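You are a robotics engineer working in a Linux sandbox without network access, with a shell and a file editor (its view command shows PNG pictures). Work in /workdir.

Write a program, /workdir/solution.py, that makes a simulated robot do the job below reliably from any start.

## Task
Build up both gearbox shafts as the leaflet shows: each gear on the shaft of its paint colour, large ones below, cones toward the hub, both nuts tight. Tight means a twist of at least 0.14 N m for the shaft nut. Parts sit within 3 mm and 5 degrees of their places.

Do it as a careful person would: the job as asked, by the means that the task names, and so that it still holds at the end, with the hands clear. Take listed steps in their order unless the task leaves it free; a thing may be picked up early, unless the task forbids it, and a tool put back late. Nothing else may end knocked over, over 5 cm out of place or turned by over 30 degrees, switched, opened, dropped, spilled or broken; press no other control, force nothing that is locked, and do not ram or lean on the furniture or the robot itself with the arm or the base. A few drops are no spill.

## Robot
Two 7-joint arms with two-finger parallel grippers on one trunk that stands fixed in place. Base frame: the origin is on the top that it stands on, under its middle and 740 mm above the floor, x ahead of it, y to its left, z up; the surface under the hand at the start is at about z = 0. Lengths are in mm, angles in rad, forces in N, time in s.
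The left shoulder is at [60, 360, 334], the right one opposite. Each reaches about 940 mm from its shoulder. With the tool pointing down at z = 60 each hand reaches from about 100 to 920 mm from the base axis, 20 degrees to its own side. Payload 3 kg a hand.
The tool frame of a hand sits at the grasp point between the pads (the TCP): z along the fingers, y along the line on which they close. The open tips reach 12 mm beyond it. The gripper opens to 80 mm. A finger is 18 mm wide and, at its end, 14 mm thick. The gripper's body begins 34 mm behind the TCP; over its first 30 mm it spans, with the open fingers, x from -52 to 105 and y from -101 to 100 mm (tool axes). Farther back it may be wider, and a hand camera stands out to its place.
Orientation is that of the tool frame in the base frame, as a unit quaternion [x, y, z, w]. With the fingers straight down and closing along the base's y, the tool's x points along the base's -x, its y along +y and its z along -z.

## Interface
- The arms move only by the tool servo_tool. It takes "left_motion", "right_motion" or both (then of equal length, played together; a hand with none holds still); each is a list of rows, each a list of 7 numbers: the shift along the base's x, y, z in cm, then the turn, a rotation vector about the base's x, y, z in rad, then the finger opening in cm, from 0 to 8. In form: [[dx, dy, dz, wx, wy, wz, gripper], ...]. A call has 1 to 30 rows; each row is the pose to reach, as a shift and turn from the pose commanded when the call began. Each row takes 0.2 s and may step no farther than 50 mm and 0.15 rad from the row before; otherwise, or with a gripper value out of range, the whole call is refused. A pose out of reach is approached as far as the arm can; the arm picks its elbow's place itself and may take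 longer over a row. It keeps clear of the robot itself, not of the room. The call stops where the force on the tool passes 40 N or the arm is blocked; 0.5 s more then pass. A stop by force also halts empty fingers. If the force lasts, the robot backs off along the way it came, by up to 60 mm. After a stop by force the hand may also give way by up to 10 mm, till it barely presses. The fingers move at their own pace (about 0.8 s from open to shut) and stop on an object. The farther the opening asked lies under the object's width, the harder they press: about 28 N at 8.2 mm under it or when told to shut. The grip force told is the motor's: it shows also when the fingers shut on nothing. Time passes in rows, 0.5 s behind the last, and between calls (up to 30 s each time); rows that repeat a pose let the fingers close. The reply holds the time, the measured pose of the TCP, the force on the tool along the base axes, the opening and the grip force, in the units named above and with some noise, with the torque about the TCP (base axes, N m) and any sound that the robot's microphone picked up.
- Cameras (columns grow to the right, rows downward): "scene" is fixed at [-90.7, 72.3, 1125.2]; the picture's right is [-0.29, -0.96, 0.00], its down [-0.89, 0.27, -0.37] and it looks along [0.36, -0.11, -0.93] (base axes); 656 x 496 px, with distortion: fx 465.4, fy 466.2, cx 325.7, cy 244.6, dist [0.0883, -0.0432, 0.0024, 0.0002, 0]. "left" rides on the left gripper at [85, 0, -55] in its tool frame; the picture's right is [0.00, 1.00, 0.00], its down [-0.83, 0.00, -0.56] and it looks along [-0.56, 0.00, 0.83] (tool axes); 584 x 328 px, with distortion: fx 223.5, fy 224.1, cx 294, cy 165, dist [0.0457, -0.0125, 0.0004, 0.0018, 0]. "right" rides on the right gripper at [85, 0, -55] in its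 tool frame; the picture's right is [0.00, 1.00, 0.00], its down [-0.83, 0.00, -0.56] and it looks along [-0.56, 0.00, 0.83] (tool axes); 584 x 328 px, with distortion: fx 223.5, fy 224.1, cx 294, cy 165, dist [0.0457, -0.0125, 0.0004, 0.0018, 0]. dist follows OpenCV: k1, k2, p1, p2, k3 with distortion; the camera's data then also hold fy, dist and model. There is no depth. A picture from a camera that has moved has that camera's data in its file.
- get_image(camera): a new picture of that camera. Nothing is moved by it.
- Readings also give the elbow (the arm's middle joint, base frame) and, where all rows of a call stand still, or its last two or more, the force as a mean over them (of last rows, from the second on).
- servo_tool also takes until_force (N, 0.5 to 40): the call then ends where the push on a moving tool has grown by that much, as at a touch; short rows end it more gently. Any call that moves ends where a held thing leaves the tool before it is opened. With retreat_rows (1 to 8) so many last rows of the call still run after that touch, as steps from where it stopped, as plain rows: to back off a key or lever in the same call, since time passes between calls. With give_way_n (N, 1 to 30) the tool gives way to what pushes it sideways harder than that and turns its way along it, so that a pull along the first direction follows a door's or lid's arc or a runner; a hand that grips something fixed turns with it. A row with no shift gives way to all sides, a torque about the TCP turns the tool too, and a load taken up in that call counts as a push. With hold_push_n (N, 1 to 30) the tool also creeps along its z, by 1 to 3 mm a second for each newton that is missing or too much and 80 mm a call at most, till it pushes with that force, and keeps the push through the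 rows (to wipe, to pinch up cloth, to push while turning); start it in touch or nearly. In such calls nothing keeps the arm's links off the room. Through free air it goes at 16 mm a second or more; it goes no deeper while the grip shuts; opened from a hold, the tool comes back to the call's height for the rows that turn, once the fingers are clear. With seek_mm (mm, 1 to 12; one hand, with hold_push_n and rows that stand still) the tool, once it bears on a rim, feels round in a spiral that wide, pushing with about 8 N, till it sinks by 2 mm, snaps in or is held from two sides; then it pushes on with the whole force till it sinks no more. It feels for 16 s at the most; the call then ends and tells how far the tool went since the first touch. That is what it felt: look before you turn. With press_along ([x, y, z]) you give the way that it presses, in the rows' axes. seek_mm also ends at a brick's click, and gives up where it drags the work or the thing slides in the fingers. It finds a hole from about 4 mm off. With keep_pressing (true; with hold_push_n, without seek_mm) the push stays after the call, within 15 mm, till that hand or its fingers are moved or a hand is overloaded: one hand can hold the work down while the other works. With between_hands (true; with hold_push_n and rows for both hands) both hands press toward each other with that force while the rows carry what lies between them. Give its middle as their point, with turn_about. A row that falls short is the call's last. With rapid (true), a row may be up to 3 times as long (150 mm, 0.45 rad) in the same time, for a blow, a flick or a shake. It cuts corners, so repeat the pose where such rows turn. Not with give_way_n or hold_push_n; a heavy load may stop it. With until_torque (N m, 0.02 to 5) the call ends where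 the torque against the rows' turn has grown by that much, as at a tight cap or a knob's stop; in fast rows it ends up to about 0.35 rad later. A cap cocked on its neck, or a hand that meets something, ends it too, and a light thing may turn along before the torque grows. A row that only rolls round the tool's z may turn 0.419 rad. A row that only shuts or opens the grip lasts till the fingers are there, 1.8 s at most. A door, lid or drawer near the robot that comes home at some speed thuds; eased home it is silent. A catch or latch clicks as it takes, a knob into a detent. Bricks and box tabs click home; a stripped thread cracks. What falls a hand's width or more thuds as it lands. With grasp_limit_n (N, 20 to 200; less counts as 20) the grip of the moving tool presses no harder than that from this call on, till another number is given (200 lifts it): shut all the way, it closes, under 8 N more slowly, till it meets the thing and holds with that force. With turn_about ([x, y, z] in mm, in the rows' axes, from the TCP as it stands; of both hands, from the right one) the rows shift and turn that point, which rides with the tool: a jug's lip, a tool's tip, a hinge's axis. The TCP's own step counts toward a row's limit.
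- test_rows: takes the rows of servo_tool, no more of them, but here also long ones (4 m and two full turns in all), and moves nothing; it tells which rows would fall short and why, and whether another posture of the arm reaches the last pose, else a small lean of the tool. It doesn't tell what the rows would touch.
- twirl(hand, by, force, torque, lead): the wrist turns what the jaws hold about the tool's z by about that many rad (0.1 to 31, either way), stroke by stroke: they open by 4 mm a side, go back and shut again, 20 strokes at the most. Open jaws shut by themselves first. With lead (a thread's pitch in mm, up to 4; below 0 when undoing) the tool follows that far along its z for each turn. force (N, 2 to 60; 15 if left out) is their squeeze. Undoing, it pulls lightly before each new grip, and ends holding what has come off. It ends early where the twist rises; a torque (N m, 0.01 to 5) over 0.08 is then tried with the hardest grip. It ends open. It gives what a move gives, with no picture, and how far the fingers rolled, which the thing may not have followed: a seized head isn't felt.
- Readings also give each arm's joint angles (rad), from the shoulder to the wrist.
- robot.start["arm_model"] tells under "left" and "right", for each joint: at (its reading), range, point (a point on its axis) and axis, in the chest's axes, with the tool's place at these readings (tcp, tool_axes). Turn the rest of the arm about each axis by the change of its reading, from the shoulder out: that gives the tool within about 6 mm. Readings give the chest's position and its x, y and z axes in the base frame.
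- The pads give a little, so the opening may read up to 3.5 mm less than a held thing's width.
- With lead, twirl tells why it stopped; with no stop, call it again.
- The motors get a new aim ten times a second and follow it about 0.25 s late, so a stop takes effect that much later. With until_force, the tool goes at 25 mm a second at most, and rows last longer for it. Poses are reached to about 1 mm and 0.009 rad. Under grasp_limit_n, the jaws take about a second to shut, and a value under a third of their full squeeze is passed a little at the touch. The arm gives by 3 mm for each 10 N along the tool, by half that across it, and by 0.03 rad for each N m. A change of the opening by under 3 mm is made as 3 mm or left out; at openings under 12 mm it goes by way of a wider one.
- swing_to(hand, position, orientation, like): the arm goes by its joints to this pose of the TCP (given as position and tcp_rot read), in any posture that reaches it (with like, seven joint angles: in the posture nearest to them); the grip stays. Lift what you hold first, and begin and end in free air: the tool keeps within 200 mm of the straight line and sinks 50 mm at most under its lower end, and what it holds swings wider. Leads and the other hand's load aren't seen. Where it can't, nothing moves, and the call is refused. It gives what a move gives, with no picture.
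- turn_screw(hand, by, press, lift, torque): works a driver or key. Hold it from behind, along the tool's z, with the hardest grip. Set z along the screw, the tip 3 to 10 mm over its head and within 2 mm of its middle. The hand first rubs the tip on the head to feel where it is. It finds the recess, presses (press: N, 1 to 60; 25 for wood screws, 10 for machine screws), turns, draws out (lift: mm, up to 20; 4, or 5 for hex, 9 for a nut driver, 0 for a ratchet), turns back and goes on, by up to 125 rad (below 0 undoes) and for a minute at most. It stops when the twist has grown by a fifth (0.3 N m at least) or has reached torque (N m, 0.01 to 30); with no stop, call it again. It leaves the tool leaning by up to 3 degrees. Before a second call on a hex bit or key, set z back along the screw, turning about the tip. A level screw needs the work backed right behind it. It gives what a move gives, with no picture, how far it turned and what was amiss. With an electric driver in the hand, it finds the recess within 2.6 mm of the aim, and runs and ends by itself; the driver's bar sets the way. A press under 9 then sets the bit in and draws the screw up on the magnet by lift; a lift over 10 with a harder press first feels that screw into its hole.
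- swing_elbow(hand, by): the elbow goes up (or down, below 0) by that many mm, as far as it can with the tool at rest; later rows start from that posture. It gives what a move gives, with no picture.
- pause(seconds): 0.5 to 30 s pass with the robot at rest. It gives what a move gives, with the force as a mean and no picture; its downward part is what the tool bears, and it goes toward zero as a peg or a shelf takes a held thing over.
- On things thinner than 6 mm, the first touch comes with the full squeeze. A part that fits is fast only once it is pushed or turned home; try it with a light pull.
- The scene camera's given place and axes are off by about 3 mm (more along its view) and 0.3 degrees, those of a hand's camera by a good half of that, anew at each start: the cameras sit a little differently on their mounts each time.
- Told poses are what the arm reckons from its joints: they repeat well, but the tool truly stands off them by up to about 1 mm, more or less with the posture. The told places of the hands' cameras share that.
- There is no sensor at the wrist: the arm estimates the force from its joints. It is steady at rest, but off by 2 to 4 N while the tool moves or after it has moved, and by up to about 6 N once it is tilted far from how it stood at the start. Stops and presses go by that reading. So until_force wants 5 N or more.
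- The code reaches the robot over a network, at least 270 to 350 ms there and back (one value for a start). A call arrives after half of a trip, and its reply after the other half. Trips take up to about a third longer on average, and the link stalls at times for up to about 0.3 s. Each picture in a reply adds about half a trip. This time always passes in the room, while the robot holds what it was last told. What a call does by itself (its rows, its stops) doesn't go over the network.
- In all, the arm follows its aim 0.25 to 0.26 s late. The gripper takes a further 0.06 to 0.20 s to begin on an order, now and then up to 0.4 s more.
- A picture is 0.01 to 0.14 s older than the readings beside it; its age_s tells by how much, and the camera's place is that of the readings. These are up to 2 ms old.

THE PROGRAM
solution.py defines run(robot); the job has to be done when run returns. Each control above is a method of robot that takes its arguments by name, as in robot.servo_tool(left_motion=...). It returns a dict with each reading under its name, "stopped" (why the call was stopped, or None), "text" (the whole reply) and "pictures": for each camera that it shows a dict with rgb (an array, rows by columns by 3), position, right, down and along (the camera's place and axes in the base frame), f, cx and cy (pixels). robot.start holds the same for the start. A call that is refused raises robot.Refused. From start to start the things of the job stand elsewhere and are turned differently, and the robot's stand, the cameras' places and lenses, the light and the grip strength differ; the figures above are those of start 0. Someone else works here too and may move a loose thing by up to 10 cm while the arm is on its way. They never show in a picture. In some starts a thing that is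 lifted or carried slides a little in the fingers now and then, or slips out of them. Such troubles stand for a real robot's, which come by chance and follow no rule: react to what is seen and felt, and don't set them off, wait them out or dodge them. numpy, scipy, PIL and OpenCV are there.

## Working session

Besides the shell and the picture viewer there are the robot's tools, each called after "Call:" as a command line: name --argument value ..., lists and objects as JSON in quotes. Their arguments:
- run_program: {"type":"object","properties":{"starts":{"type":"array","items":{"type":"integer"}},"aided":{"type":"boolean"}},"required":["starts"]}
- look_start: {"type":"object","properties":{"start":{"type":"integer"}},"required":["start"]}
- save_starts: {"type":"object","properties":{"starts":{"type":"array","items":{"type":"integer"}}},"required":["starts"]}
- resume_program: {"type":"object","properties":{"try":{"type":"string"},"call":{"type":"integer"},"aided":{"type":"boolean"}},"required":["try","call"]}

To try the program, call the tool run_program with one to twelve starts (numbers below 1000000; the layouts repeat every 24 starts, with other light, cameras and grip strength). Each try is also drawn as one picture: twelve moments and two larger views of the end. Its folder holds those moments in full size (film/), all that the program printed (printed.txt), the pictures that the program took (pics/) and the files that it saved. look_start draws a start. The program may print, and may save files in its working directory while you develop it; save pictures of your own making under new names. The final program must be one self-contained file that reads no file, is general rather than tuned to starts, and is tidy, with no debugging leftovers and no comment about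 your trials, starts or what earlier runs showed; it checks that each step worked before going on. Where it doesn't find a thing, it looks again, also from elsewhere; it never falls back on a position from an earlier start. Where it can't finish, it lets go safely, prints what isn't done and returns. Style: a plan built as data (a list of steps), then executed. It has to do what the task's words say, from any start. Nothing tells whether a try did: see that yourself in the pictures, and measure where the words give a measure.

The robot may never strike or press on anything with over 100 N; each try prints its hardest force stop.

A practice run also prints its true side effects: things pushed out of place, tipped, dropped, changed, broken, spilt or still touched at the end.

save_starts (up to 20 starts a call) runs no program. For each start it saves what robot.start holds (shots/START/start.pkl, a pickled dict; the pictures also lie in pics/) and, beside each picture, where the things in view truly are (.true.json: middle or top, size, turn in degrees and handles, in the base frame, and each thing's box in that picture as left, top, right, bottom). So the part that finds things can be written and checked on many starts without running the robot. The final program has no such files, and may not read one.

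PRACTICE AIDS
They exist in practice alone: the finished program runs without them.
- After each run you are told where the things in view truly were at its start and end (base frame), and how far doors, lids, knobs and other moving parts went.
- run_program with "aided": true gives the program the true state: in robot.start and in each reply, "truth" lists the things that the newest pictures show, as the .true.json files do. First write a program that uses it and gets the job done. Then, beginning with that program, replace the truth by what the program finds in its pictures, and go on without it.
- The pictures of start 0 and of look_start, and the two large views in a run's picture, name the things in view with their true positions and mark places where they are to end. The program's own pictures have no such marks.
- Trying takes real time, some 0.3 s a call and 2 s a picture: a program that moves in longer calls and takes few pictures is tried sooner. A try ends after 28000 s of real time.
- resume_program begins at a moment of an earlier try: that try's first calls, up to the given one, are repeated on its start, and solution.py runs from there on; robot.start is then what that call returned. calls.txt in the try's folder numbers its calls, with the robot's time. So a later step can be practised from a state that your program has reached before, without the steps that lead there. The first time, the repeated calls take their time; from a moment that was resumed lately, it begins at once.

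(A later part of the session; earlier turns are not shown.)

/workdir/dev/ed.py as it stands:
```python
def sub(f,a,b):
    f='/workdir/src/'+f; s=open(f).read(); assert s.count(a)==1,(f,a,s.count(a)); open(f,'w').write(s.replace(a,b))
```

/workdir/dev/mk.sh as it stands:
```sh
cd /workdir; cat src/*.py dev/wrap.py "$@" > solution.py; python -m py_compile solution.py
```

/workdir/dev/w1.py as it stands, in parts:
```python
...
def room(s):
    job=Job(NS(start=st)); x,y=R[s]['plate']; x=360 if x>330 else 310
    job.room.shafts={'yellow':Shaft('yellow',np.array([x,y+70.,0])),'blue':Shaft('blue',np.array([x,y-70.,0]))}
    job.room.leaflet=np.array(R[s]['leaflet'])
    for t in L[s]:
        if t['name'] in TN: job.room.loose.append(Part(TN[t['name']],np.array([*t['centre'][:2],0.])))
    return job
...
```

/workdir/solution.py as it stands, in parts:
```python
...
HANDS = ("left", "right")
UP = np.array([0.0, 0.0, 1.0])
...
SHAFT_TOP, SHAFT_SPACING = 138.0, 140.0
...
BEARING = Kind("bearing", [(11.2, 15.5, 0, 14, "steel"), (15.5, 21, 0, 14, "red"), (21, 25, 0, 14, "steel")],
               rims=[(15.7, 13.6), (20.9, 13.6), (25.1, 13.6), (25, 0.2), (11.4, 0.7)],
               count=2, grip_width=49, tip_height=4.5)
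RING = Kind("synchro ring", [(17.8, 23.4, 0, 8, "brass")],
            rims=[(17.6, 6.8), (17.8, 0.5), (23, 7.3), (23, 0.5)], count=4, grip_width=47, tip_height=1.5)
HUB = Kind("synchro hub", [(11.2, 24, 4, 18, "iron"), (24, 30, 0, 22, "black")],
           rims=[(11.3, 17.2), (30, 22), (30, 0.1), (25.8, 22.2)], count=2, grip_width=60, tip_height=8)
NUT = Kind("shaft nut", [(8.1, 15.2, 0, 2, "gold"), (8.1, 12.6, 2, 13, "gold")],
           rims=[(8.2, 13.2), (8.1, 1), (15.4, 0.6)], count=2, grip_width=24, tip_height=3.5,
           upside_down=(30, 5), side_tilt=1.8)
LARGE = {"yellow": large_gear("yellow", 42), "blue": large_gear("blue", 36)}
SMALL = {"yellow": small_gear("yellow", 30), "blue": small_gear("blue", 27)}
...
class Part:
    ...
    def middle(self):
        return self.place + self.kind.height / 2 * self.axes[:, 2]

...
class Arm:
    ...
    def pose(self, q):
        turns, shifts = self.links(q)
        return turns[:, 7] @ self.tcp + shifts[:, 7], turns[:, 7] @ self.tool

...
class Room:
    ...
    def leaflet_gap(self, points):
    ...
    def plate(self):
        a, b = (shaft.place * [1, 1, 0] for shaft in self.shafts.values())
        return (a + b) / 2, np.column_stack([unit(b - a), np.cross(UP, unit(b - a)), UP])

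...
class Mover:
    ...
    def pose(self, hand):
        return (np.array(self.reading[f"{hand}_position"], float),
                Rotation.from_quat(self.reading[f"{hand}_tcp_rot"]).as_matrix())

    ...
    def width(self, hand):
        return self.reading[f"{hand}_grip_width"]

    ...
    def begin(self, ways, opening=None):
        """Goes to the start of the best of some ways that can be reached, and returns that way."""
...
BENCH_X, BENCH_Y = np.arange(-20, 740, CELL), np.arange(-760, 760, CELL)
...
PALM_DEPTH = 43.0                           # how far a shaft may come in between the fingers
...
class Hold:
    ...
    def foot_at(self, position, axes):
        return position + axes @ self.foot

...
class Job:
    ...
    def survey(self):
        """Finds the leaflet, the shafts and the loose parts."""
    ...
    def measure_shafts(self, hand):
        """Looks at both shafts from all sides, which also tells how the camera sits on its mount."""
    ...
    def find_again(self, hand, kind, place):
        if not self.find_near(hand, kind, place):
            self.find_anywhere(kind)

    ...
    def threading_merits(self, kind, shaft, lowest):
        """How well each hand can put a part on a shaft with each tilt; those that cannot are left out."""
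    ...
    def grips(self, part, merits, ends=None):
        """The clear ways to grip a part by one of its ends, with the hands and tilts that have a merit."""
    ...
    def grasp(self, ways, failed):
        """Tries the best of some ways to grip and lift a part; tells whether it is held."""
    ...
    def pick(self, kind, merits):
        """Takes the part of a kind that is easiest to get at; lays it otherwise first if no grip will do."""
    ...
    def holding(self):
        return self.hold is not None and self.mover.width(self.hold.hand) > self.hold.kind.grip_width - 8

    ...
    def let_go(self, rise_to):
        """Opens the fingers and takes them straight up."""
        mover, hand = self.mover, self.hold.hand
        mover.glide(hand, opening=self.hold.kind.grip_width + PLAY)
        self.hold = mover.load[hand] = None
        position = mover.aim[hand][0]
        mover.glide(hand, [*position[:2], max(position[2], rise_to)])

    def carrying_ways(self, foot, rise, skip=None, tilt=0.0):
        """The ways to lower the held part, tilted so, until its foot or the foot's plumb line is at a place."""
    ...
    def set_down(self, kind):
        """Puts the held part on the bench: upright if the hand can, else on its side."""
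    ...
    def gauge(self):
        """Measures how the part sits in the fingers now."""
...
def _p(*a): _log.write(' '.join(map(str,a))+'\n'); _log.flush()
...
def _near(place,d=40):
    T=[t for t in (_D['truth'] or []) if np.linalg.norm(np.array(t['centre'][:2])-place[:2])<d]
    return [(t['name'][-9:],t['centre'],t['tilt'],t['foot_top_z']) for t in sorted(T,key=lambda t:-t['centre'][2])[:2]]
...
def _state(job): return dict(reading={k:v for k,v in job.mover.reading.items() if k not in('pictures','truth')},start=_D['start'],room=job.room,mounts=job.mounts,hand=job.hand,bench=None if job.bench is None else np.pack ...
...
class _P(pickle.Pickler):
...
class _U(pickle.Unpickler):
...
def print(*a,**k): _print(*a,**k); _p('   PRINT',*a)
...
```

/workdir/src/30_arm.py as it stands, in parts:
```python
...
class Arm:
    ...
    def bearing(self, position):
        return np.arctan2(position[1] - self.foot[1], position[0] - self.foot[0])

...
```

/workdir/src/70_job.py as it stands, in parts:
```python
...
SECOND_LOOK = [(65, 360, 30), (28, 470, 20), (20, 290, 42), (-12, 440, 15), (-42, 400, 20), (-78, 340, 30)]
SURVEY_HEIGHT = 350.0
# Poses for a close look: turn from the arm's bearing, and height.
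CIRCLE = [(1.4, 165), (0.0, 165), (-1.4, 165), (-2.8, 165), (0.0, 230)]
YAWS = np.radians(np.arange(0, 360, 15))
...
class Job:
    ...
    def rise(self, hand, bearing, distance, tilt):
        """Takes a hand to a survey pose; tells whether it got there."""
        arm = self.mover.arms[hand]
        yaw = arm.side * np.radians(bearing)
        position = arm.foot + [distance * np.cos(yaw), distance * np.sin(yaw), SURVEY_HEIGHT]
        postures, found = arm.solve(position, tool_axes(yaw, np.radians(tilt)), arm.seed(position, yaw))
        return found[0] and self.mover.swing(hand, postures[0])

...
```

Call:
run_program --starts '[146,147,148,149,150,151]' --aided true

```text
start 146: the program ran to its end; ended at 1105 s after 400 calls; force stops 0; side effects: none; picture: runs/050_start146/film.png
truly, at the start (base frame, mm): ball bearing middle [288.0, 110.0, 7.0], turned 113.0 degrees; large yellow marked gear middle [474.0, 184.0, 14.0], turned 81.0 degrees; brass synchro ring middle [107.0, 177.0, 4.0], turned 26.0 degrees; synchro hub middle [495.0, 51.0, 11.0], turned 92.0 degrees; brass synchro ring middle [174.0, 272.0, 4.0], turned -149.0 degrees; small yellow marked gear middle [498.0, -157.0, 14.0], turned 26.0 degrees; ball bearing middle [217.0, -191.0, 7.0], turned 18.0 degrees; large blue marked gear middle [189.0, -353.0, 14.0], turned 121.0 degrees; brass synchro ring middle [188.0, -32.0, 4.0], turned 53.0 degrees; synchro hub middle [304.0, -339.0, 11.0], turned -159.0 degrees; brass synchro ring middle [174.0, -499.0, 4.0], turned 105.0 degrees; small blue marked gear middle [612.0, 221.0, 14.0], turned -93.0 degrees; shaft nut middle [336.0, 383.0, 7.0], turned 37.0 degrees; shaft nut middle [430.0, -276.0, 7.0], turned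 -70.0 degrees; leaflet middle [696.0, -101.0, 133.0], turned -89.0 degrees
truly, at the end (base frame, mm): large yellow marked gear middle [360.0, -20.0, 68.0], turned 106.0 degrees; synchro hub middle [360.0, -20.0, 88.0], turned 159.0 degrees; brass synchro ring middle [360.0, -160.0, 99.0], turned 178.0 degrees; small yellow marked gear middle [360.0, -20.0, 109.0], turned -75.0 degrees; large blue marked gear middle [360.0, -160.0, 68.0], turned 140.0 degrees; synchro hub middle [360.0, -160.0, 88.0], turned -110.0 degrees; brass synchro ring middle [360.0, -20.0, 99.0], turned -157.0 degrees; small blue marked gear middle [360.0, -160.0, 109.0], turned -112.0 degrees; shaft nut middle [360.0, -160.0, 130.0], turned -30.0 degrees; shaft nut middle [360.0, -20.0, 130.0], turned -100.0 degrees; leaflet middle [696.0, -101.0, 133.0], turned -89.0 degrees
Trying again: the right arm was stopped: stopped (right hand): the held thing left the tool; the commanded pose is now the measured one.
Both shafts are built up and both nuts are tight.

start 147: the program ran to its end; ended at 1085 s after 389 calls; force stops 0; side effects: none; picture: runs/050_start147/film.png
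truly, at the start (base frame, mm): ball bearing middle [200.0, 56.0, 7.0], turned 1.0 degrees; large yellow marked gear middle [328.0, 216.0, 14.0], turned -101.0 degrees; brass synchro ring middle [297.0, 466.0, 4.0], turned -145.0 degrees; brass synchro ring middle [430.0, 209.0, 4.0], turned -140.0 degrees; small yellow marked gear middle [494.0, -366.0, 14.0], turned 157.0 degrees; ball bearing middle [474.0, -207.0, 7.0], turned 130.0 degrees; large blue marked gear middle [372.0, -468.0, 14.0], turned 23.0 degrees; brass synchro ring middle [331.0, -281.0, 4.0], turned -70.0 degrees; synchro hub middle [484.0, -7.0, 11.0], turned -113.0 degrees; brass synchro ring middle [172.0, -448.0, 4.0], turned 25.0 degrees; small blue marked gear middle [446.0, 328.0, 14.0], turned 164.0 degrees; shaft nut middle [174.0, 170.0, 7.0], turned 163.0 degrees; shaft nut middle [253.0, -299.0, 7.0], turned -166.0 degrees; leaflet middle [673.0, -49.0, 133.0], turned -94.0 degrees
truly, at the end (base frame, mm): large yellow marked gear middle [360.0, 80.0, 68.0], turned 160.0 degrees; brass synchro ring middle [360.0, 80.0, 99.0], turned 142.0 degrees; synchro hub middle [360.0, 80.0, 88.0], turned -75.0 degrees; small yellow marked gear middle [360.0, 80.0, 109.0], turned 168.0 degrees; large blue marked gear middle [360.0, -60.0, 68.0], turned 84.0 degrees; synchro hub middle [360.0, -60.0, 88.0], turned -2.0 degrees; brass synchro ring middle [360.0, -60.0, 99.0], turned 70.0 degrees; small blue marked gear middle [360.0, -60.0, 109.0], turned 155.0 degrees; shaft nut middle [360.0, 80.0, 130.0], turned 85.0 degrees; shaft nut middle [360.0, -60.0, 130.0], turned 64.0 degrees; leaflet middle [673.0, -49.0, 133.0], turned -94.0 degrees
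Trying again: the right arm was stopped: stopped (right hand): the held thing left the tool; the commanded pose is now the measured one.
Both shafts are built up and both nuts are tight.

start 148: the program ran to its end; ended at 1069 s after 384 calls; force stops 0; side effects: none; picture: runs/050_start148/film.png
truly, at the start (base frame, mm): ball bearing middle [572.0, 326.0, 7.0], turned 166.0 degrees; large yellow marked gear middle [324.0, 401.0, 14.0], turned 15.0 degrees; brass synchro ring middle [305.0, 251.0, 4.0], turned 89.0 degrees; synchro hub middle [491.0, 318.0, 11.0], turned 85.0 degrees; brass synchro ring middle [228.0, 84.0, 4.0], turned 53.0 degrees; small yellow marked gear middle [94.0, -192.0, 14.0], turned -110.0 degrees; ball bearing middle [476.0, -83.0, 7.0], turned 34.0 degrees; large blue marked gear middle [389.0, -191.0, 14.0], turned 127.0 degrees; brass synchro ring middle [182.0, -24.0, 4.0], turned 137.0 degrees; synchro hub middle [272.0, -255.0, 11.0], turned 134.0 degrees; brass synchro ring middle [155.0, -108.0, 4.0], turned 13.0 degrees; small blue marked gear middle [103.0, 222.0, 14.0], turned -40.0 degrees; shaft nut middle [376.0, 243.0, 7.0], turned 176.0 degrees; shaft nut middle [489.0, -177.0, 7.0], turned 39.0 degrees; leaflet middle [639.0, 25.0, 133.0], turned -92.0 degrees
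truly, at the end (base frame, mm): large yellow marked gear middle [310.0, 130.0, 68.0], turned -42.0 degrees; synchro hub middle [310.0, 130.0, 88.0], turned 87.0 degrees; brass synchro ring middle [310.0, -10.0, 99.0], turned 108.0 degrees; small yellow marked gear middle [310.0, 130.0, 109.0], turned -122.0 degrees; large blue marked gear middle [310.0, -10.0, 68.0], turned 106.0 degrees; synchro hub middle [310.0, -10.0, 88.0], turned 158.0 degrees; small blue marked gear middle [310.0, -10.0, 109.0], turned -21.0 degrees; shaft nut middle [310.0, -10.0, 130.0], turned -145.0 degrees; shaft nut middle [310.0, 130.0, 130.0], turned 73.0 degrees; leaflet middle [639.0, 25.0, 133.0], turned -92.0 degrees
Both shafts are built up and both nuts are tight.

start 149: the program ran to its end; ended at 1070 s after 372 calls; force stops 0; side effects: none; picture: runs/050_start149/film.png
truly, at the start (base frame, mm): ball bearing middle [512.0, 203.0, 7.0], turned 17.0 degrees; large yellow marked gear middle [158.0, 63.0, 14.0], turned -41.0 degrees; brass synchro ring middle [491.0, 55.0, 4.0], turned 116.0 degrees; synchro hub middle [360.0, 287.0, 11.0], turned 104.0 degrees; brass synchro ring middle [310.0, 146.0, 4.0], turned 95.0 degrees; small yellow marked gear middle [517.0, -361.0, 14.0], turned -77.0 degrees; ball bearing middle [483.0, -250.0, 7.0], turned 26.0 degrees; large blue marked gear middle [314.0, -224.0, 14.0], turned 137.0 degrees; brass synchro ring middle [161.0, -46.0, 4.0], turned 81.0 degrees; synchro hub middle [420.0, -338.0, 11.0], turned 24.0 degrees; brass synchro ring middle [180.0, -167.0, 4.0], turned -31.0 degrees; small blue marked gear middle [411.0, 175.0, 14.0], turned 15.0 degrees; shaft nut middle [280.0, 24.0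, 7.0], turned -113.0 degrees; shaft nut middle [488.0, -33.0, 7.0], turned -89.0 degrees; leaflet middle [687.0, -8.0, 133.0], turned -93.0 degrees
truly, at the end (base frame, mm): large yellow marked gear middle [360.0, 30.0, 68.0], turned -66.0 degrees; synchro hub middle [360.0, -110.0, 88.0], turned 63.0 degrees; brass synchro ring middle [360.0, -110.0, 99.0], turned 142.0 degrees; small yellow marked gear middle [360.0, 30.0, 109.0], turned -70.0 degrees; large blue marked gear middle [360.0, -110.0, 68.0], turned -27.0 degrees; synchro hub middle [360.0, 30.0, 88.0], turned 45.0 degrees; small blue marked gear middle [360.0, -110.0, 109.0], turned 32.0 degrees; shaft nut middle [360.0, 30.0, 130.0], turned 144.0 degrees; camshaft bearing cap middle [280.0, 925.0, 9.0], turned -90.0 degrees; leaflet middle [687.0, -8.0, 133.0], turned -93.0 degrees; camshaft middle [420.0, 899.0, 36.0], turned -90.0 degrees; camshaft bearing cap middle [280.0, 985.0, 9.0], turned -90.0 degrees
Both shafts are built up and both nuts are tight.

start 150: the program ran to its end; ended at 1058 s after 381 calls; force stops 0; side effects: none; picture: runs/050_start150/film.png
truly, at the start (base frame, mm): ball bearing middle [184.0, 286.0, 7.0], turned -135.0 degrees; large yellow marked gear middle [427.0, 134.0, 14.0], turned 162.0 degrees; brass synchro ring middle [391.0, 235.0, 4.0], turned 116.0 degrees; synchro hub middle [269.0, 453.0, 11.0], turned 15.0 degrees; brass synchro ring middle [166.0, 507.0, 4.0], turned 19.0 degrees; small yellow marked gear middle [487.0, -296.0, 14.0], turned -5.0 degrees; ball bearing middle [407.0, -131.0, 7.0], turned 64.0 degrees; brass synchro ring middle [486.0, -29.0, 4.0], turned 1.0 degrees; brass synchro ring middle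 [364.0, -253.0, 4.0], turned -147.0 degrees; small blue marked gear middle [460.0, 320.0, 14.0], turned 72.0 degrees; shaft nut middle [264.0, 343.0, 7.0], turned 77.0 degrees; shaft nut middle [421.0, -13.0, 7.0], turned 130.0 degrees; leaflet middle [648.0, 35.0, 133.0], turned -88.0 degrees
truly, at the end (base frame, mm): ball bearing middle [310.0, -10.0, 47.0], turned -113.0 degrees; large yellow marked gear middle [310.0, 130.0, 68.0], turned -106.0 degrees; brass synchro ring middle [310.0, 130.0, 99.0], turned 164.0 degrees; synchro hub middle [310.0, -10.0, 88.0], turned -70.0 degrees; brass synchro ring middle [310.0, -10.0, 99.0], turned -97.0 degrees; small yellow marked gear middle [310.0, 130.0, 109.0], turned -2.0 degrees; large blue marked gear middle [310.0, -10.0, 68.0], turned -111.0 degrees; synchro hub middle [309.0, 130.0, 88.0], turned 179.0 degrees; small blue marked gear middle [310.0, -10.0, 109.0], turned 61.0 degrees; shaft nut middle [310.0, -10.0, 130.0], turned 36.0 degrees; shaft nut middle [310.0, 130.0, 130.0], turned 33.0 degrees; leaflet middle [648.0, 35.0, 133.0], turned -88.0 degrees
Both shafts are built up and both nuts are tight.

start 151: the program ran to its end; ended at 1089 s after 386 calls; force stops 0; side effects: none; picture: runs/050_start151/film.png
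truly, at the start (base frame, mm): ball bearing middle [485.0, 155.0, 7.0], turned -116.0 degrees; large yellow marked gear middle [161.0, 509.0, 14.0], turned -168.0 degrees; brass synchro ring middle [439.0, 507.0, 4.0], turned 153.0 degrees; synchro hub middle [309.0, 397.0, 11.0], turned -35.0 degrees; brass synchro ring middle [304.0, 531.0, 4.0], turned -68.0 degrees; small yellow marked gear middle [475.0, 45.0, 14.0], turned -158.0 degrees; ball bearing middle [462.0, -177.0, 7.0], turned -89.0 degrees; large blue marked gear middle [223.0, 8.0, 14.0], turned -174.0 degrees; brass synchro ring middle [252.0, -201.0, 4.0], turned 138.0 degrees; brass synchro ring middle [289.0, -339.0, 4.0], turned -9.0 degrees; small blue marked gear middle [513.0, 341.0, 14.0], turned -176.0 degrees; shaft nut middle [552.0, -19.0, 7.0], turned -127.0 degrees; leaflet middle [705.0, 160.0, 133.0], turned -89.0 degrees
truly, at the end (base frame, mm): large yellow marked gear middle [360.0, 180.0, 68.0], turned 132.0 degrees; synchro hub middle [360.0, 40.0, 88.0], turned -97.0 degrees; brass synchro ring middle [360.0, 180.0, 99.0], turned -154.0 degrees; small yellow marked gear middle [360.0, 180.0, 109.0], turned 97.0 degrees; large blue marked gear middle [360.0, 40.0, 68.0], turned 102.0 degrees; synchro hub middle [360.0, 180.0, 88.0], turned -151.0 degrees; brass synchro ring middle [360.0, 40.0, 99.0], turned 43.0 degrees; small blue marked gear middle [360.0, 40.0, 109.0], turned -177.0 degrees; shaft nut middle [360.0, 180.0, 130.0], turned -88.0 degrees; shaft nut middle [360.0, 40.0, 130.0], turned -96.0 degrees; leaflet middle [705.0, 160.0, 133.0], turned -89.0 degrees; camshaft bearing cap middle [280.0, 1075.0, 9.0], turned -90.0 degrees
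Trying again: the left arm was stopped: stopped (left hand): the held thing left the tool; the commanded pose is now the measured one.
Both shafts are built up and both nuts are tight.
```

View /workdir/runs/050_start149/film.png

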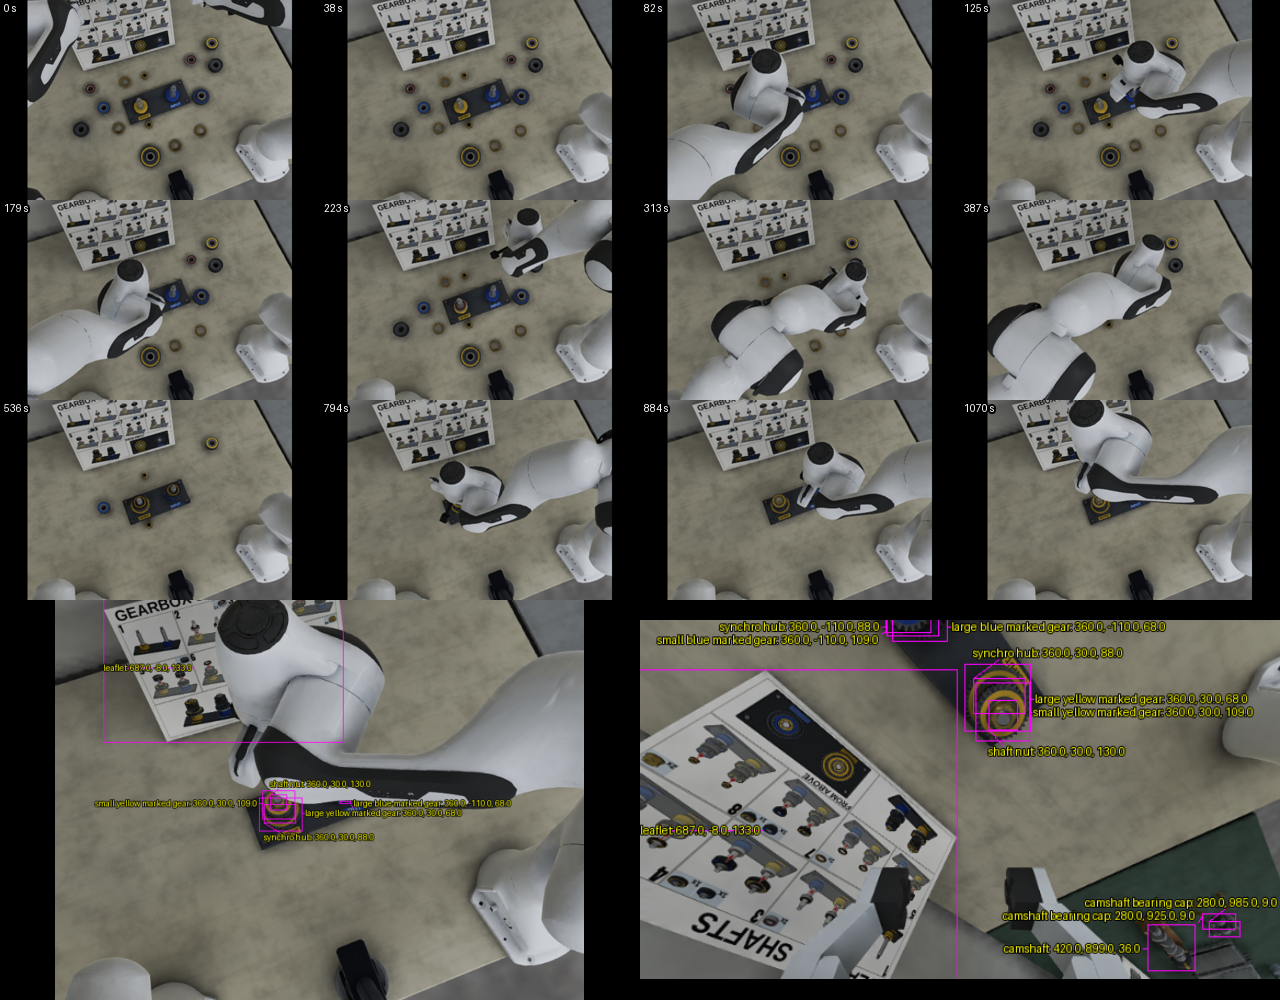

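```bash
cd /workdir && ls runs/050_start149/film; tail -32 runs/050_start149/log.txt | cut -c1-200
```

```text
00_0s.png
01_38s.png
02_82s.png
03_125s.png
04_179s.png
05_223s.png
06_313s.png
07_387s.png
08_536s.png
09_794s.png
10_884s.png
11_1070s.png
chest position: [0.0, 0.0, 334.1]
chest axes: [[1.0, 0.0, 0.0], [0.0, 1.0, 0.0], [0.0, 0.0, 1.0]]
stopped in row 3 (right hand): it sank and bears again, or is held from two sides; the commanded pose is now the measured one
    347  874.0 servo_ r [ 359.9 -110.9  150.4] [-2.6  0.8 -0.4] 40.5   
    348  875.1 servo_ r [ 359.5 -111.   167.6] [-2.6 -0.1 -1. ] 40.5   
## tighten that shaft nut call 348 54
    349  877.6 swing_ r [482.2 -46.4 274.6] [-1.1  0.2  0. ] 40.5   
    350  880.1 swing_ r [ 359.1 -110.2  167.6] [ 1.3  0.2 -0.6] 40.5   
   way 48 right 61 yaw 40 tilt 0 [ 0.7  -0.16  0.    2.75 -0.    0.55  0.  ] 
    351  881.4 servo_ r [ 359.2 -110.   167.6] [ 1.3  0.2 -0.1] 20.4   
    352  883.8 servo_ r [ 359.3 -109.7  157.4] [0.2 0.6 0.1] 20.4 stopped in row 8 (right hand): FORCE  
    353  884.8 servo_ r [ 359.  -109.9  167.9] [-0.7  1.  -0.6] 20.4   
    354  886.2 servo_ r [ 359.  -109.9  167.8] [-0.8  1.1 -0.5] 40.5   
    355  887.3 servo_ r [ 359.4 -109.5  147.4] [ 0.   1.9 -0.7] 40.5   
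    356  951.2 twirl r [ 359.4 -110.1  143.6] [ 0.   0.9 -1.6] 40.5 [-0.17, 0.07, 0.0] 17.453   
    357  952.3 servo_ r [ 359.3 -109.8  167.8] [ 0.3  0.  -1.2] 40.5   
    358  953.8 servo_ r [ 359.6 -109.7  168.3] [ 0.2  0.1 -0.6] 19.7   
    359  956.5 servo_ r [ 359.8 -109.8  153.4] [ 0.3 -0.4 -0.1] 19.7 stopped in row 9 (right hand): FORCE  
    360  957.5 servo_ r [ 358.8 -109.6  167.5] [0.8 0.2 0.1] 19.7   
    361  958.8 servo_ r [ 358.9 -109.4  167.5] [0.9 0.3 0. ] 39.4   
    362  959.8 servo_ r [ 358.8 -109.2  142.9] [ 1.5 -0.2 -0.1] 39.4   
    363 1021.4 twirl r [ 359.7 -110.2  140.1] [-0.8  0.9 -0.3] 37.7 [-0.23, 0.01, -0.03] 15.708   
    364 1022.6 servo_ r [ 359.3 -110.3  167.8] [ 0.5  1.7 -0.8] 40.5   
    365 1024.2 servo_ r [ 359.4 -110.5  167.6] [ 0.5  1.8 -0.9] 19.7   
    366 1027.2 servo_ r [ 359.  -110.2  149.3] [0.5 0.8 0.8] 19.7 stopped in row 11 (right hand): FORCE  
    367 1028.2 servo_ r [ 360.  -109.9  167.9] [ 0.2 -0.1 -1.5] 19.7   
    368 1029.7 servo_ r [ 359.8 -109.6  167.9] [ 0.4  0.  -1.5] 39.4   
    369 1030.9 servo_ r [ 359.8 -110.2  139.5] [-0.6  0.4 -0.7] 39.4   
    370 1066.1 twirl r [ 359.6 -109.9  137.9] [-0.2  1.2 -1.3] 37.7 [-0.23, 0.01, -0.25] 4.084 the twist at the wrist rose to the torque asked for  
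    371 1067.3 servo_ r [ 359.4 -109.7  167.9] [-0.3  0.6 -0.3] 40.8   
   PRINT Both shafts are built up and both nuts are tight.
    372 1070.2 swing_ r [400.6   4.2 349.9] [ 0.1 -0.1 -2.1] 40.8   
```

```bash
cd /workdir/dev && python - <<'EOF'
from ed import sub
sub('70_job.py','''        arm = self.mover.arms[hand]
        distance = np.clip(np.linalg.norm(place - arm.foot) + 60, 300, 550)
        return self.rise(hand, np.degrees(arm.side * arm.bearing(place)), distance, tilt)
''','''        """Takes a hand to a survey pose that has a place in the middle of its picture."""
        arm = self.mover.arms[hand]
        distance = np.linalg.norm(place - arm.foot) + 80 - 300 * np.tan(np.radians(CAMERA_SLANT - tilt))
        return self.rise(hand, np.degrees(arm.side * arm.bearing(place)), np.clip(distance, 300, 500), tilt)
''')
sub('70_job.py','SURVEY_HEIGHT = 350.0\n','SURVEY_HEIGHT = 350.0\nCAMERA_SLANT = 34.0                         # degrees between the fingers and the camera\'s line of sight\n')
EOF
cat x3.py; cat x2.py | head -30
```

```text
TN={'ball bearing':BEARING,'brass synchro ring':RING,'synchro hub':HUB,'shaft nut':NUT,**{f'large {c} marked gear':LARGE[c] for c in LARGE},**{f'small {c} marked gear':SMALL[c] for c in SMALL}}
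def run(robot):
    _D['start']={k:v for k,v in robot.start.items() if k not in('pictures','truth')}
    job=Job(robot); m=job.mover; rng=np.random.default_rng(int(abs(robot.start['left_position'][0])*10))
    job.survey()
    for h in HANDS: job.measure_shafts(h)
    parts=list(job.room.loose); rng.shuffle(parts); nr=0
    for part in parts:
        if part not in job.room.loose: continue
        if part.kind is RING:
            nr+=1
            if nr>2: continue
        try:
            ways=job.grips(part,{h:{0.0:0} for h in HANDS})
            if not ways or not job.grasp(ways,[]): continue
            hand=job.hold.hand; mid,ax=job.room.plate()
            for _ in range(200):
                if rng.random()<0.5: target=mid+ax@(rng.uniform(-1,1,3)*[150,85,0])
                else: target=np.array([rng.uniform(220,520),rng.uniform(-300,300),0])
                if min(np.linalg.norm(target-p.middle()*[1,1,0]) for p in job.room.loose)<85 or job.room.leaflet_gap(target)<70: continue
                if min(np.linalg.norm(target-s.place) for s in job.room.shafts.values())<55: continue
                tilt=rng.choice([0.3,0.6,0.9,1.2])
                ways=job.carrying_ways(target+rng.uniform(110,160)*UP,0,None,tilt)
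                if ways: break
            try: m.begin(ways)
            except Trouble: pass
            near=m.pose(hand)[0]; job.let_go(120)
            n0=_D['n']; S=_state(job); f=io.BytesIO(); 
            views=job.circle(hand,near); n1=_D['n']
            def mine(views): return [t for v in views for t in v.picture_truth if TN.get(t['name']) is part.kind and all(np.linalg.norm(np.array(t['centre'][:2])-p.middle()[:2])>12 for p in job.room.loose if p.kind is part.kind)]
            T=mine(views)
            if not T: T=mine(job.tour(SURVEY))
            _P(open(f'd{n0:03d}.pkl','wb')).dump({**S,'kind':part.kind,'near':near,'pics':(n0,n1,_D['n']),'true':T[0] if T else None})
            print(part.kind.name,near[:2].round(),T and (T[0]['centre'],T[0]['tilt']))
            if T:
                a=turn([np.radians(min(T[0]['tilt'],180-T[0]['tilt'])),0,0])
                job.room.loose.append(Part(part.kind,np.array(T[0]['centre'])-part.kind.height/2*a[:,2],a,True))
        except Trouble as e:
            print('trouble',e)
            if job.hold: job.let_go(120)
_lk=Job.look
def _l(self,h):
    v=_lk(self,h); v.picture_truth=_D['truth']; return v
Job.look=_l
Job.survey=(lambda f:(lambda self: f(self) if not self.room.shafts else None))(Job.survey)
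def run(robot):
    S=_U(open('/workdir/runs/040_start98/s205.pkl','rb')).load()
    robot.start={**S['start'],**S['reading'],**robot.start}
    job=Job(robot); m=job.mover; h='left'; m.asked[h]=m.width(h)
    job.room.__dict__.update(S['room'].__dict__)
    q=np.array([1.23,0.91,0,1.35,0,0.88,-0.86]); (P,),(R,)=m.arms[h].pose(q); print(P,m.margin(h,q[None]),m.posture('right'))
    rows=m.rows(h,P,R,10); r=robot.test_rows(left_motion=rows); print(r['text'][:900])
    print(m.glide(h,P,R,until_force=12),m.pose(h)[0],m.posture(h),m.reading['text'][:300])
```

```bash
cd /workdir/dev && cat > x4.py <<'EOF'
TN={'ball bearing':BEARING,'brass synchro ring':RING,'synchro hub':HUB,'shaft nut':NUT,**{f'large {c} marked gear':LARGE[c] for c in LARGE},**{f'small {c} marked gear':SMALL[c] for c in SMALL}}
def recover(job,kind,hand,near):
    m=job.mover; n0=_D['n']; _p('## recover',kind.name,'call',n0)
    _P(open(f's{n0:03d}.pkl','wb')).dump({**_state(job),'kind':kind,'near':near,'h':hand,'step':0})
    for p in job.room.loose: p.skip=p.kind is kind
    res=''; shaft=job.room.shafts['yellow']; lowest=max(80,SHAFT_TOP - PALM_DEPTH - kind.tip_height) if kind is not NUT else 128
    try:
        job.find_again(hand,kind,near); p=job.room.loose[-1]
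        res=f"lies {p.middle().round()} tilt {np.degrees(np.arccos(np.clip(p.axes[2,2],-1,1))):.0f}"
        for att in range(4):
            try:
                if job.holding(): job.set_down(kind)
                elif job.hold is not None:
                    pl=m.pose(job.hand)[0]; job.let_go(168); job.find_again(job.hand,kind,pl); res+=' slip'
                job.pick(kind,job.threading_merits(kind,shaft,lowest))
                m.begin(job.carrying_ways(shaft.measured[job.hold.hand]+lowest*UP,SHAFT_TOP+20-lowest,shaft))
                job.gauge(); foot=job.hold.foot_at(*m.pose(job.hand)); T=_near(foot,20)
                res+=f" OK off {(np.array(T[0][1][:2])-foot[:2]).round(1)} tilt {T[0][2]}" if T else ' OK?'
                job.set_down(kind); break
            except Trouble as e:
                if job.hold is None: raise
                res+=f' again({e})'
    except Trouble as e: res+=f' FAIL {e}'
    except Exception: res+=' CRASH'; _p(traceback.format_exc())
    for p in job.room.loose: p.skip=False
    print(n0,kind.name,res,_D['n']-n0)
    if job.hold: job.let_go(120)
def run(robot):
    if _RESUME:
        S=_U(open(f'/workdir/runs/{_RESUME[0]}/s{_RESUME[1]:03d}.pkl','rb')).load(); _D['n']=_RESUME[1]
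        robot.start={**S['start'],**S.get('reading',{}),**robot.start}
    _D['start']={k:v for k,v in robot.start.items() if k not in('pictures','truth')}
    job=Job(robot); m=job.mover; rng=np.random.default_rng(int(abs(robot.start['left_position'][0])*10)+_SEED)
    if _RESUME:
        job.room.__dict__.update(S['room'].__dict__); job.mounts=S['mounts']; job.hand=S['hand']; job.bench=np.unpackbits(S['bench'])[:len(BENCH_X)*len(BENCH_Y)].reshape(len(BENCH_X),-1)>0
        for h in HANDS: job.mover.asked[h]=job.mover.width(h)
        return recover(job,S['kind'],S['h'],S['near'])
    job.survey()
    for h in HANDS: job.measure_shafts(h)
    kinds=[SMALL['yellow'],SMALL['blue'],LARGE['blue'],NUT,HUB,BEARING,RING]; rng.shuffle(kinds)
    for kind in kinds+[LARGE['yellow']]:
        try:
            ways=[w for part in job.room.loose if part.kind is kind and not part.fallen for w in job.grips(part,{h:{0.0:0} for h in HANDS})]
            if not ways or not (job.grasp(ways,[]) ): continue
            hand=job.hold.hand; mid,ax=job.room.plate()
            for _ in range(200):
                if rng.random()<0.5: target=mid+ax@(rng.uniform(-1,1,3)*[150,85,0])
                else: target=np.array([rng.uniform(250,480),rng.uniform(-250,250),0])
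                if min(np.linalg.norm(target-p.middle()*[1,1,0]) for p in job.room.loose)<85 or job.room.leaflet_gap(target)<70: continue
                if min(np.linalg.norm(target-s.place) for s in job.room.shafts.values())<55: continue
                tilt=rng.choice([0.3,0.9,1.2,1.5,1.8])
                ways=job.carrying_ways(target+rng.uniform(70,130)*UP,0,None,tilt)
                if ways: break
            try: m.begin(ways)
            except Trouble: pass
            near=m.pose(hand)[0]; job.let_go(168)
        except Trouble as e:
            print('trouble',e)
            if job.hold: job.let_go(120)
            continue
        recover(job,kind,hand,near)
_SEED=0
EOF
cat > mk4.sh <<'EOF'
cd /workdir; sh dev/mk.sh dev/x4.py
sed -i 's/for part in self.room.loose if part.kind is kind\]$/for part in self.room.loose if part.kind is kind and not getattr(part,"skip",0)]/' solution.py
[ -n "$1" ] && echo "_RESUME=('$1',$2,None)" >> solution.py; grep -c 'getattr(part,"skip"' solution.py
EOF
sh mk4.sh
```

```text
1
```

Call:
run_program --starts '[152,153,154,155]' --aided true

```text
start 152: the program ran to its end; ended at 1068 s after 496 calls; force stops 0; side effects: none; picture: runs/051_start152/film.png
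truly, at the start (base frame, mm): ball bearing middle [261.0, 388.0, 7.0], turned 35.0 degrees; large yellow marked gear middle [506.0, 127.0, 14.0], turned 18.0 degrees; brass synchro ring middle [369.0, 426.0, 4.0], turned -113.0 degrees; synchro hub middle [196.0, 197.0, 11.0], turned -127.0 degrees; brass synchro ring middle [452.0, 518.0, 4.0], turned 101.0 degrees; small yellow marked gear middle [400.0, -252.0, 14.0], turned -88.0 degrees; ball bearing middle [153.0, 92.0, 7.0], turned -32.0 degrees; large blue marked gear middle [445.0, -45.0, 14.0], turned 103.0 degrees; brass synchro ring middle [95.0, 0.0, 4.0], turned 56.0 degrees; synchro hub middle [154.0, -243.0, 11.0], turned 53.0 degrees; brass synchro ring middle [260.0, 40.0, 4.0], turned 100.0 degrees; small blue marked gear middle [149.0, 517.0, 14.0], turned 146.0 degrees; shaft nut middle [400.0, 307.0, 7.0], turned 164.0 degrees; shaft nut middle [430.0, -130.0, 7.0], turned -10.0 degrees; leaflet middle [681.0, 112.0, 133.0], turned -89.0 degrees
truly, at the end (base frame, mm): large yellow marked gear middle [506.0, 121.0, 14.0], turned 16.0 degrees; synchro hub middle [357.0, 113.0, 23.0], turned -179.0 degrees; brass synchro ring middle [538.0, 472.0, 4.0], turned 159.0 degrees; small yellow marked gear middle [508.0, -281.0, 14.0], turned 147.0 degrees; ball bearing middle [156.0, 88.0, 7.0], turned 96.0 degrees; large blue marked gear middle [461.0, -135.0, 14.0], turned -143.0 degrees; brass synchro ring middle [95.0, 0.0, 4.0], turned 56.0 degrees; synchro hub middle [154.0, -243.0, 11.0], turned 53.0 degrees; brass synchro ring middle [260.0, 40.0, 4.0], turned 100.0 degrees; shaft nut middle [211.0, -86.0, 13.0], turned -98.0 degrees; leaflet middle [681.0, 112.0, 133.0], turned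 -89.0 degrees
78 small yellow gear lies [318. -82.  14.] tilt 0 OK off [0.1 0.3] tilt 1 26
116 shaft nut lies [321. 114.  21.] tilt 180 again(the shaft nut has slipped out of the fingers) slip OK off [0.6 1. ] tilt 1 102
228 synchro ring lies [503. 467.   4.] tilt 0 OK off [-1.2  1.1] tilt 1 23
265 large blue gear lies [283. 225.  20.] tilt 10 OK off [ 0.1 -0.2] tilt 3 27
303 bearing lies [401.  87.  22.] tilt 2 OK off [-0.   0.1] tilt 2 27
342 synchro hub  FAIL no synchro hub is to be seen 146
trouble the large yellow gear has slipped out of the fingers

start 153: the program ran to its end; ended at 1161 s after 533 calls; force stops 0; side effects: gs small1 on the floor; picture: runs/051_start153/film.png
truly, at the start (base frame, mm): ball bearing middle [258.0, 135.0, 7.0], turned -13.0 degrees; large yellow marked gear middle [484.0, 343.0, 14.0], turned 138.0 degrees; brass synchro ring middle [516.0, 217.0, 4.0], turned -78.0 degrees; synchro hub middle [291.0, 237.0, 11.0], turned -149.0 degrees; brass synchro ring middle [299.0, 377.0, 4.0], turned -113.0 degrees; small yellow marked gear middle [591.0, -327.0, 14.0], turned 179.0 degrees; ball bearing middle [126.0, -242.0, 7.0], turned -99.0 degrees; large blue marked gear middle [429.0, -308.0, 14.0], turned 156.0 degrees; brass synchro ring middle [266.0, -325.0, 4.0], turned 174.0 degrees; synchro hub middle [478.0, -106.0, 11.0], turned 21.0 degrees; brass synchro ring middle [500.0, -206.0, 4.0], turned 54.0 degrees; small blue marked gear middle [176.0, -47.0, 14.0], turned 114.0 degrees; shaft nut middle [488.0, -10.0, 7.0], turned -54.0 degrees; shaft nut middle [248.0, -78.0, 7.0], turned 111.0 degrees; leaflet middle [688.0, -31.0, 133.0], turned -91.0 degrees
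truly, at the end (base frame, mm): 
81 synchro ring lies [262. -11.   4.] tilt 0 OK off [0.1 0.4] tilt 1 30
121 large blue gear lies [ 373. -281.   14.] tilt 178 again(the right arm was stopped: stopped (right hand): the held thing left the tool; the commanded pose is now the measured one) slip OK off [ 0.3 -0.1] tilt 1 57
192 small blue gear  FAIL no small blue gear is to be seen 84
287 bearing lies [279. -27.  13.] tilt 13 OK off [ 0.3 -0.1] tilt 2 31
330 shaft nut lies [258.   6.  14.] tilt 103 OK off [0.1 0.8] tilt 4 87
429 small yellow gear lies [266.  89.  14.] tilt 180 again(no hand finds a clear way there) again(no hand finds a clear way there) again(no hand finds a clear way there) again(no hand finds a clear way there) 17
459 synchro hub lies [ 438. -193.   11.] tilt 0 OK? 26
497 large yellow gear lies [273.  26.  20.] tilt 9 OK? 29

start 154: the program ran to its end; ended at 1074 s after 502 calls; force stops 0; side effects: none; picture: runs/051_start154/film.png
truly, at the start (base frame, mm): ball bearing middle [230.0, 571.0, 7.0], turned -22.0 degrees; large yellow marked gear middle [378.0, 306.0, 14.0], turned -87.0 degrees; brass synchro ring middle [276.0, 103.0, 4.0], turned -151.0 degrees; synchro hub middle [264.0, 295.0, 11.0], turned -152.0 degrees; brass synchro ring middle [493.0, 523.0, 4.0], turned -91.0 degrees; small yellow marked gear middle [364.0, -149.0, 14.0], turned 156.0 degrees; large blue marked gear middle [471.0, -155.0, 14.0], turned 27.0 degrees; brass synchro ring middle [196.0, 192.0, 4.0], turned -5.0 degrees; synchro hub middle [487.0, 169.0, 11.0], turned 8.0 degrees; brass synchro ring middle [420.0, -341.0, 4.0], turned -177.0 degrees; small blue marked gear middle [486.0, 349.0, 14.0], turned 164.0 degrees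; shaft nut middle [492.0, 48.0, 7.0], turned 3.0 degrees; leaflet middle [692.0, 139.0, 133.0], turned -88.0 degrees
truly, at the end (base frame, mm): ball bearing middle [230.0, 571.0, 7.0], turned -22.0 degrees; large yellow marked gear middle [373.0, 300.0, 14.0], turned -87.0 degrees; brass synchro ring middle [276.0, 103.0, 4.0], turned -151.0 degrees; synchro hub middle [264.0, 295.0, 11.0], turned -152.0 degrees; brass synchro ring middle [196.0, 192.0, 4.0], turned -5.0 degrees; small blue marked gear middle [542.0, 380.0, 14.0], turned 164.0 degrees; shaft nut middle [492.0, 48.0, 7.0], turned 3.0 degrees; shaft nut middle [463.0, 530.0, 13.0], turned -164.0 degrees; leaflet middle [692.0, 139.0, 133.0], turned -88.0 degrees
84 bearing lies [276. -65.   7.] tilt 0 OK off [-0.3 -0.7] tilt 1 29
123 large blue gear lies [491. -94.  14.] tilt 180 OK off [-1.1 -0.2] tilt 1 80
217 small yellow gear lies [ 509. -107.   15.] tilt 178 again(no hand finds a clear way there) again(no hand finds a clear way there) again(no hand finds a clear way there) again(no hand finds a clear way there) 30
261 synchro ring lies [439. -20.   9.] tilt 13 OK off [-0.1 -0.5] tilt 3 30
303 synchro hub lies [242. -88.  11.] tilt 0 OK? 40
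356 shaft nut lies [ 402. -218.   14.] tilt 101 OK? again(the right arm was stopped: stopped (right hand): the held thing left the tool; the commanded pose is now the measured one) slip OK? 123
trouble the large yellow gear has slipped out of the fingers

start 155: the program ran to its end; ended at 1564 s after 657 calls; force stops 1, the hardest at 40 N; side effects: none; picture: runs/051_start155/film.png
truly, at the start (base frame, mm): ball bearing middle [294.0, 190.0, 7.0], turned 162.0 degrees; large yellow marked gear middle [182.0, 72.0, 14.0], turned 51.0 degrees; brass synchro ring middle [224.0, 291.0, 4.0], turned 127.0 degrees; synchro hub middle [433.0, 424.0, 11.0], turned 49.0 degrees; brass synchro ring middle [284.0, 377.0, 4.0], turned 44.0 degrees; small yellow marked gear middle [440.0, 50.0, 14.0], turned -49.0 degrees; ball bearing middle [265.0, -470.0, 7.0], turned -149.0 degrees; large blue marked gear middle [245.0, -81.0, 14.0], turned 2.0 degrees; brass synchro ring middle [491.0, -52.0, 4.0], turned -139.0 degrees; synchro hub middle [204.0, -213.0, 11.0], turned -20.0 degrees; brass synchro ring middle [383.0, -262.0, 4.0], turned 36.0 degrees; small blue marked gear middle [550.0, 352.0, 14.0], turned 164.0 degrees; shaft nut middle [421.0, 212.0, 7.0], turned -94.0 degrees; shaft nut middle [392.0, -187.0, 7.0], turned 121.0 degrees; leaflet middle [660.0, -81.0, 133.0], turned -95.0 degrees
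truly, at the end (base frame, mm): 
79 bearing lies [249.  88.   7.] tilt 0 OK off [ 0.1 -1.1] tilt 1 24
116 small yellow gear lies [483. 193.  15.] tilt 178 OK off [0.3 0.6] tilt 4 67
194 small blue gear lies [406. 157.  22.] tilt 47 OK off [ 0.7 -0.8] tilt 1 39
245 shaft nut lies [373.  -6.  11.] tilt 154 FAIL no hand can get at the shaft nut 11
trouble the synchro ring has slipped out of the fingers
278 synchro hub lies [271. 105.  11.] tilt 0 OK off [-0.1 -1.3] tilt 1 31
324 large blue gear lies [277. 249.  14.] tilt 178 OK off [0.5 1.1] tilt 3 64
402 large yellow gear lies [ 437. -133.   14.] tilt 178 FAIL the large yellow gear could not be gripped 250
```

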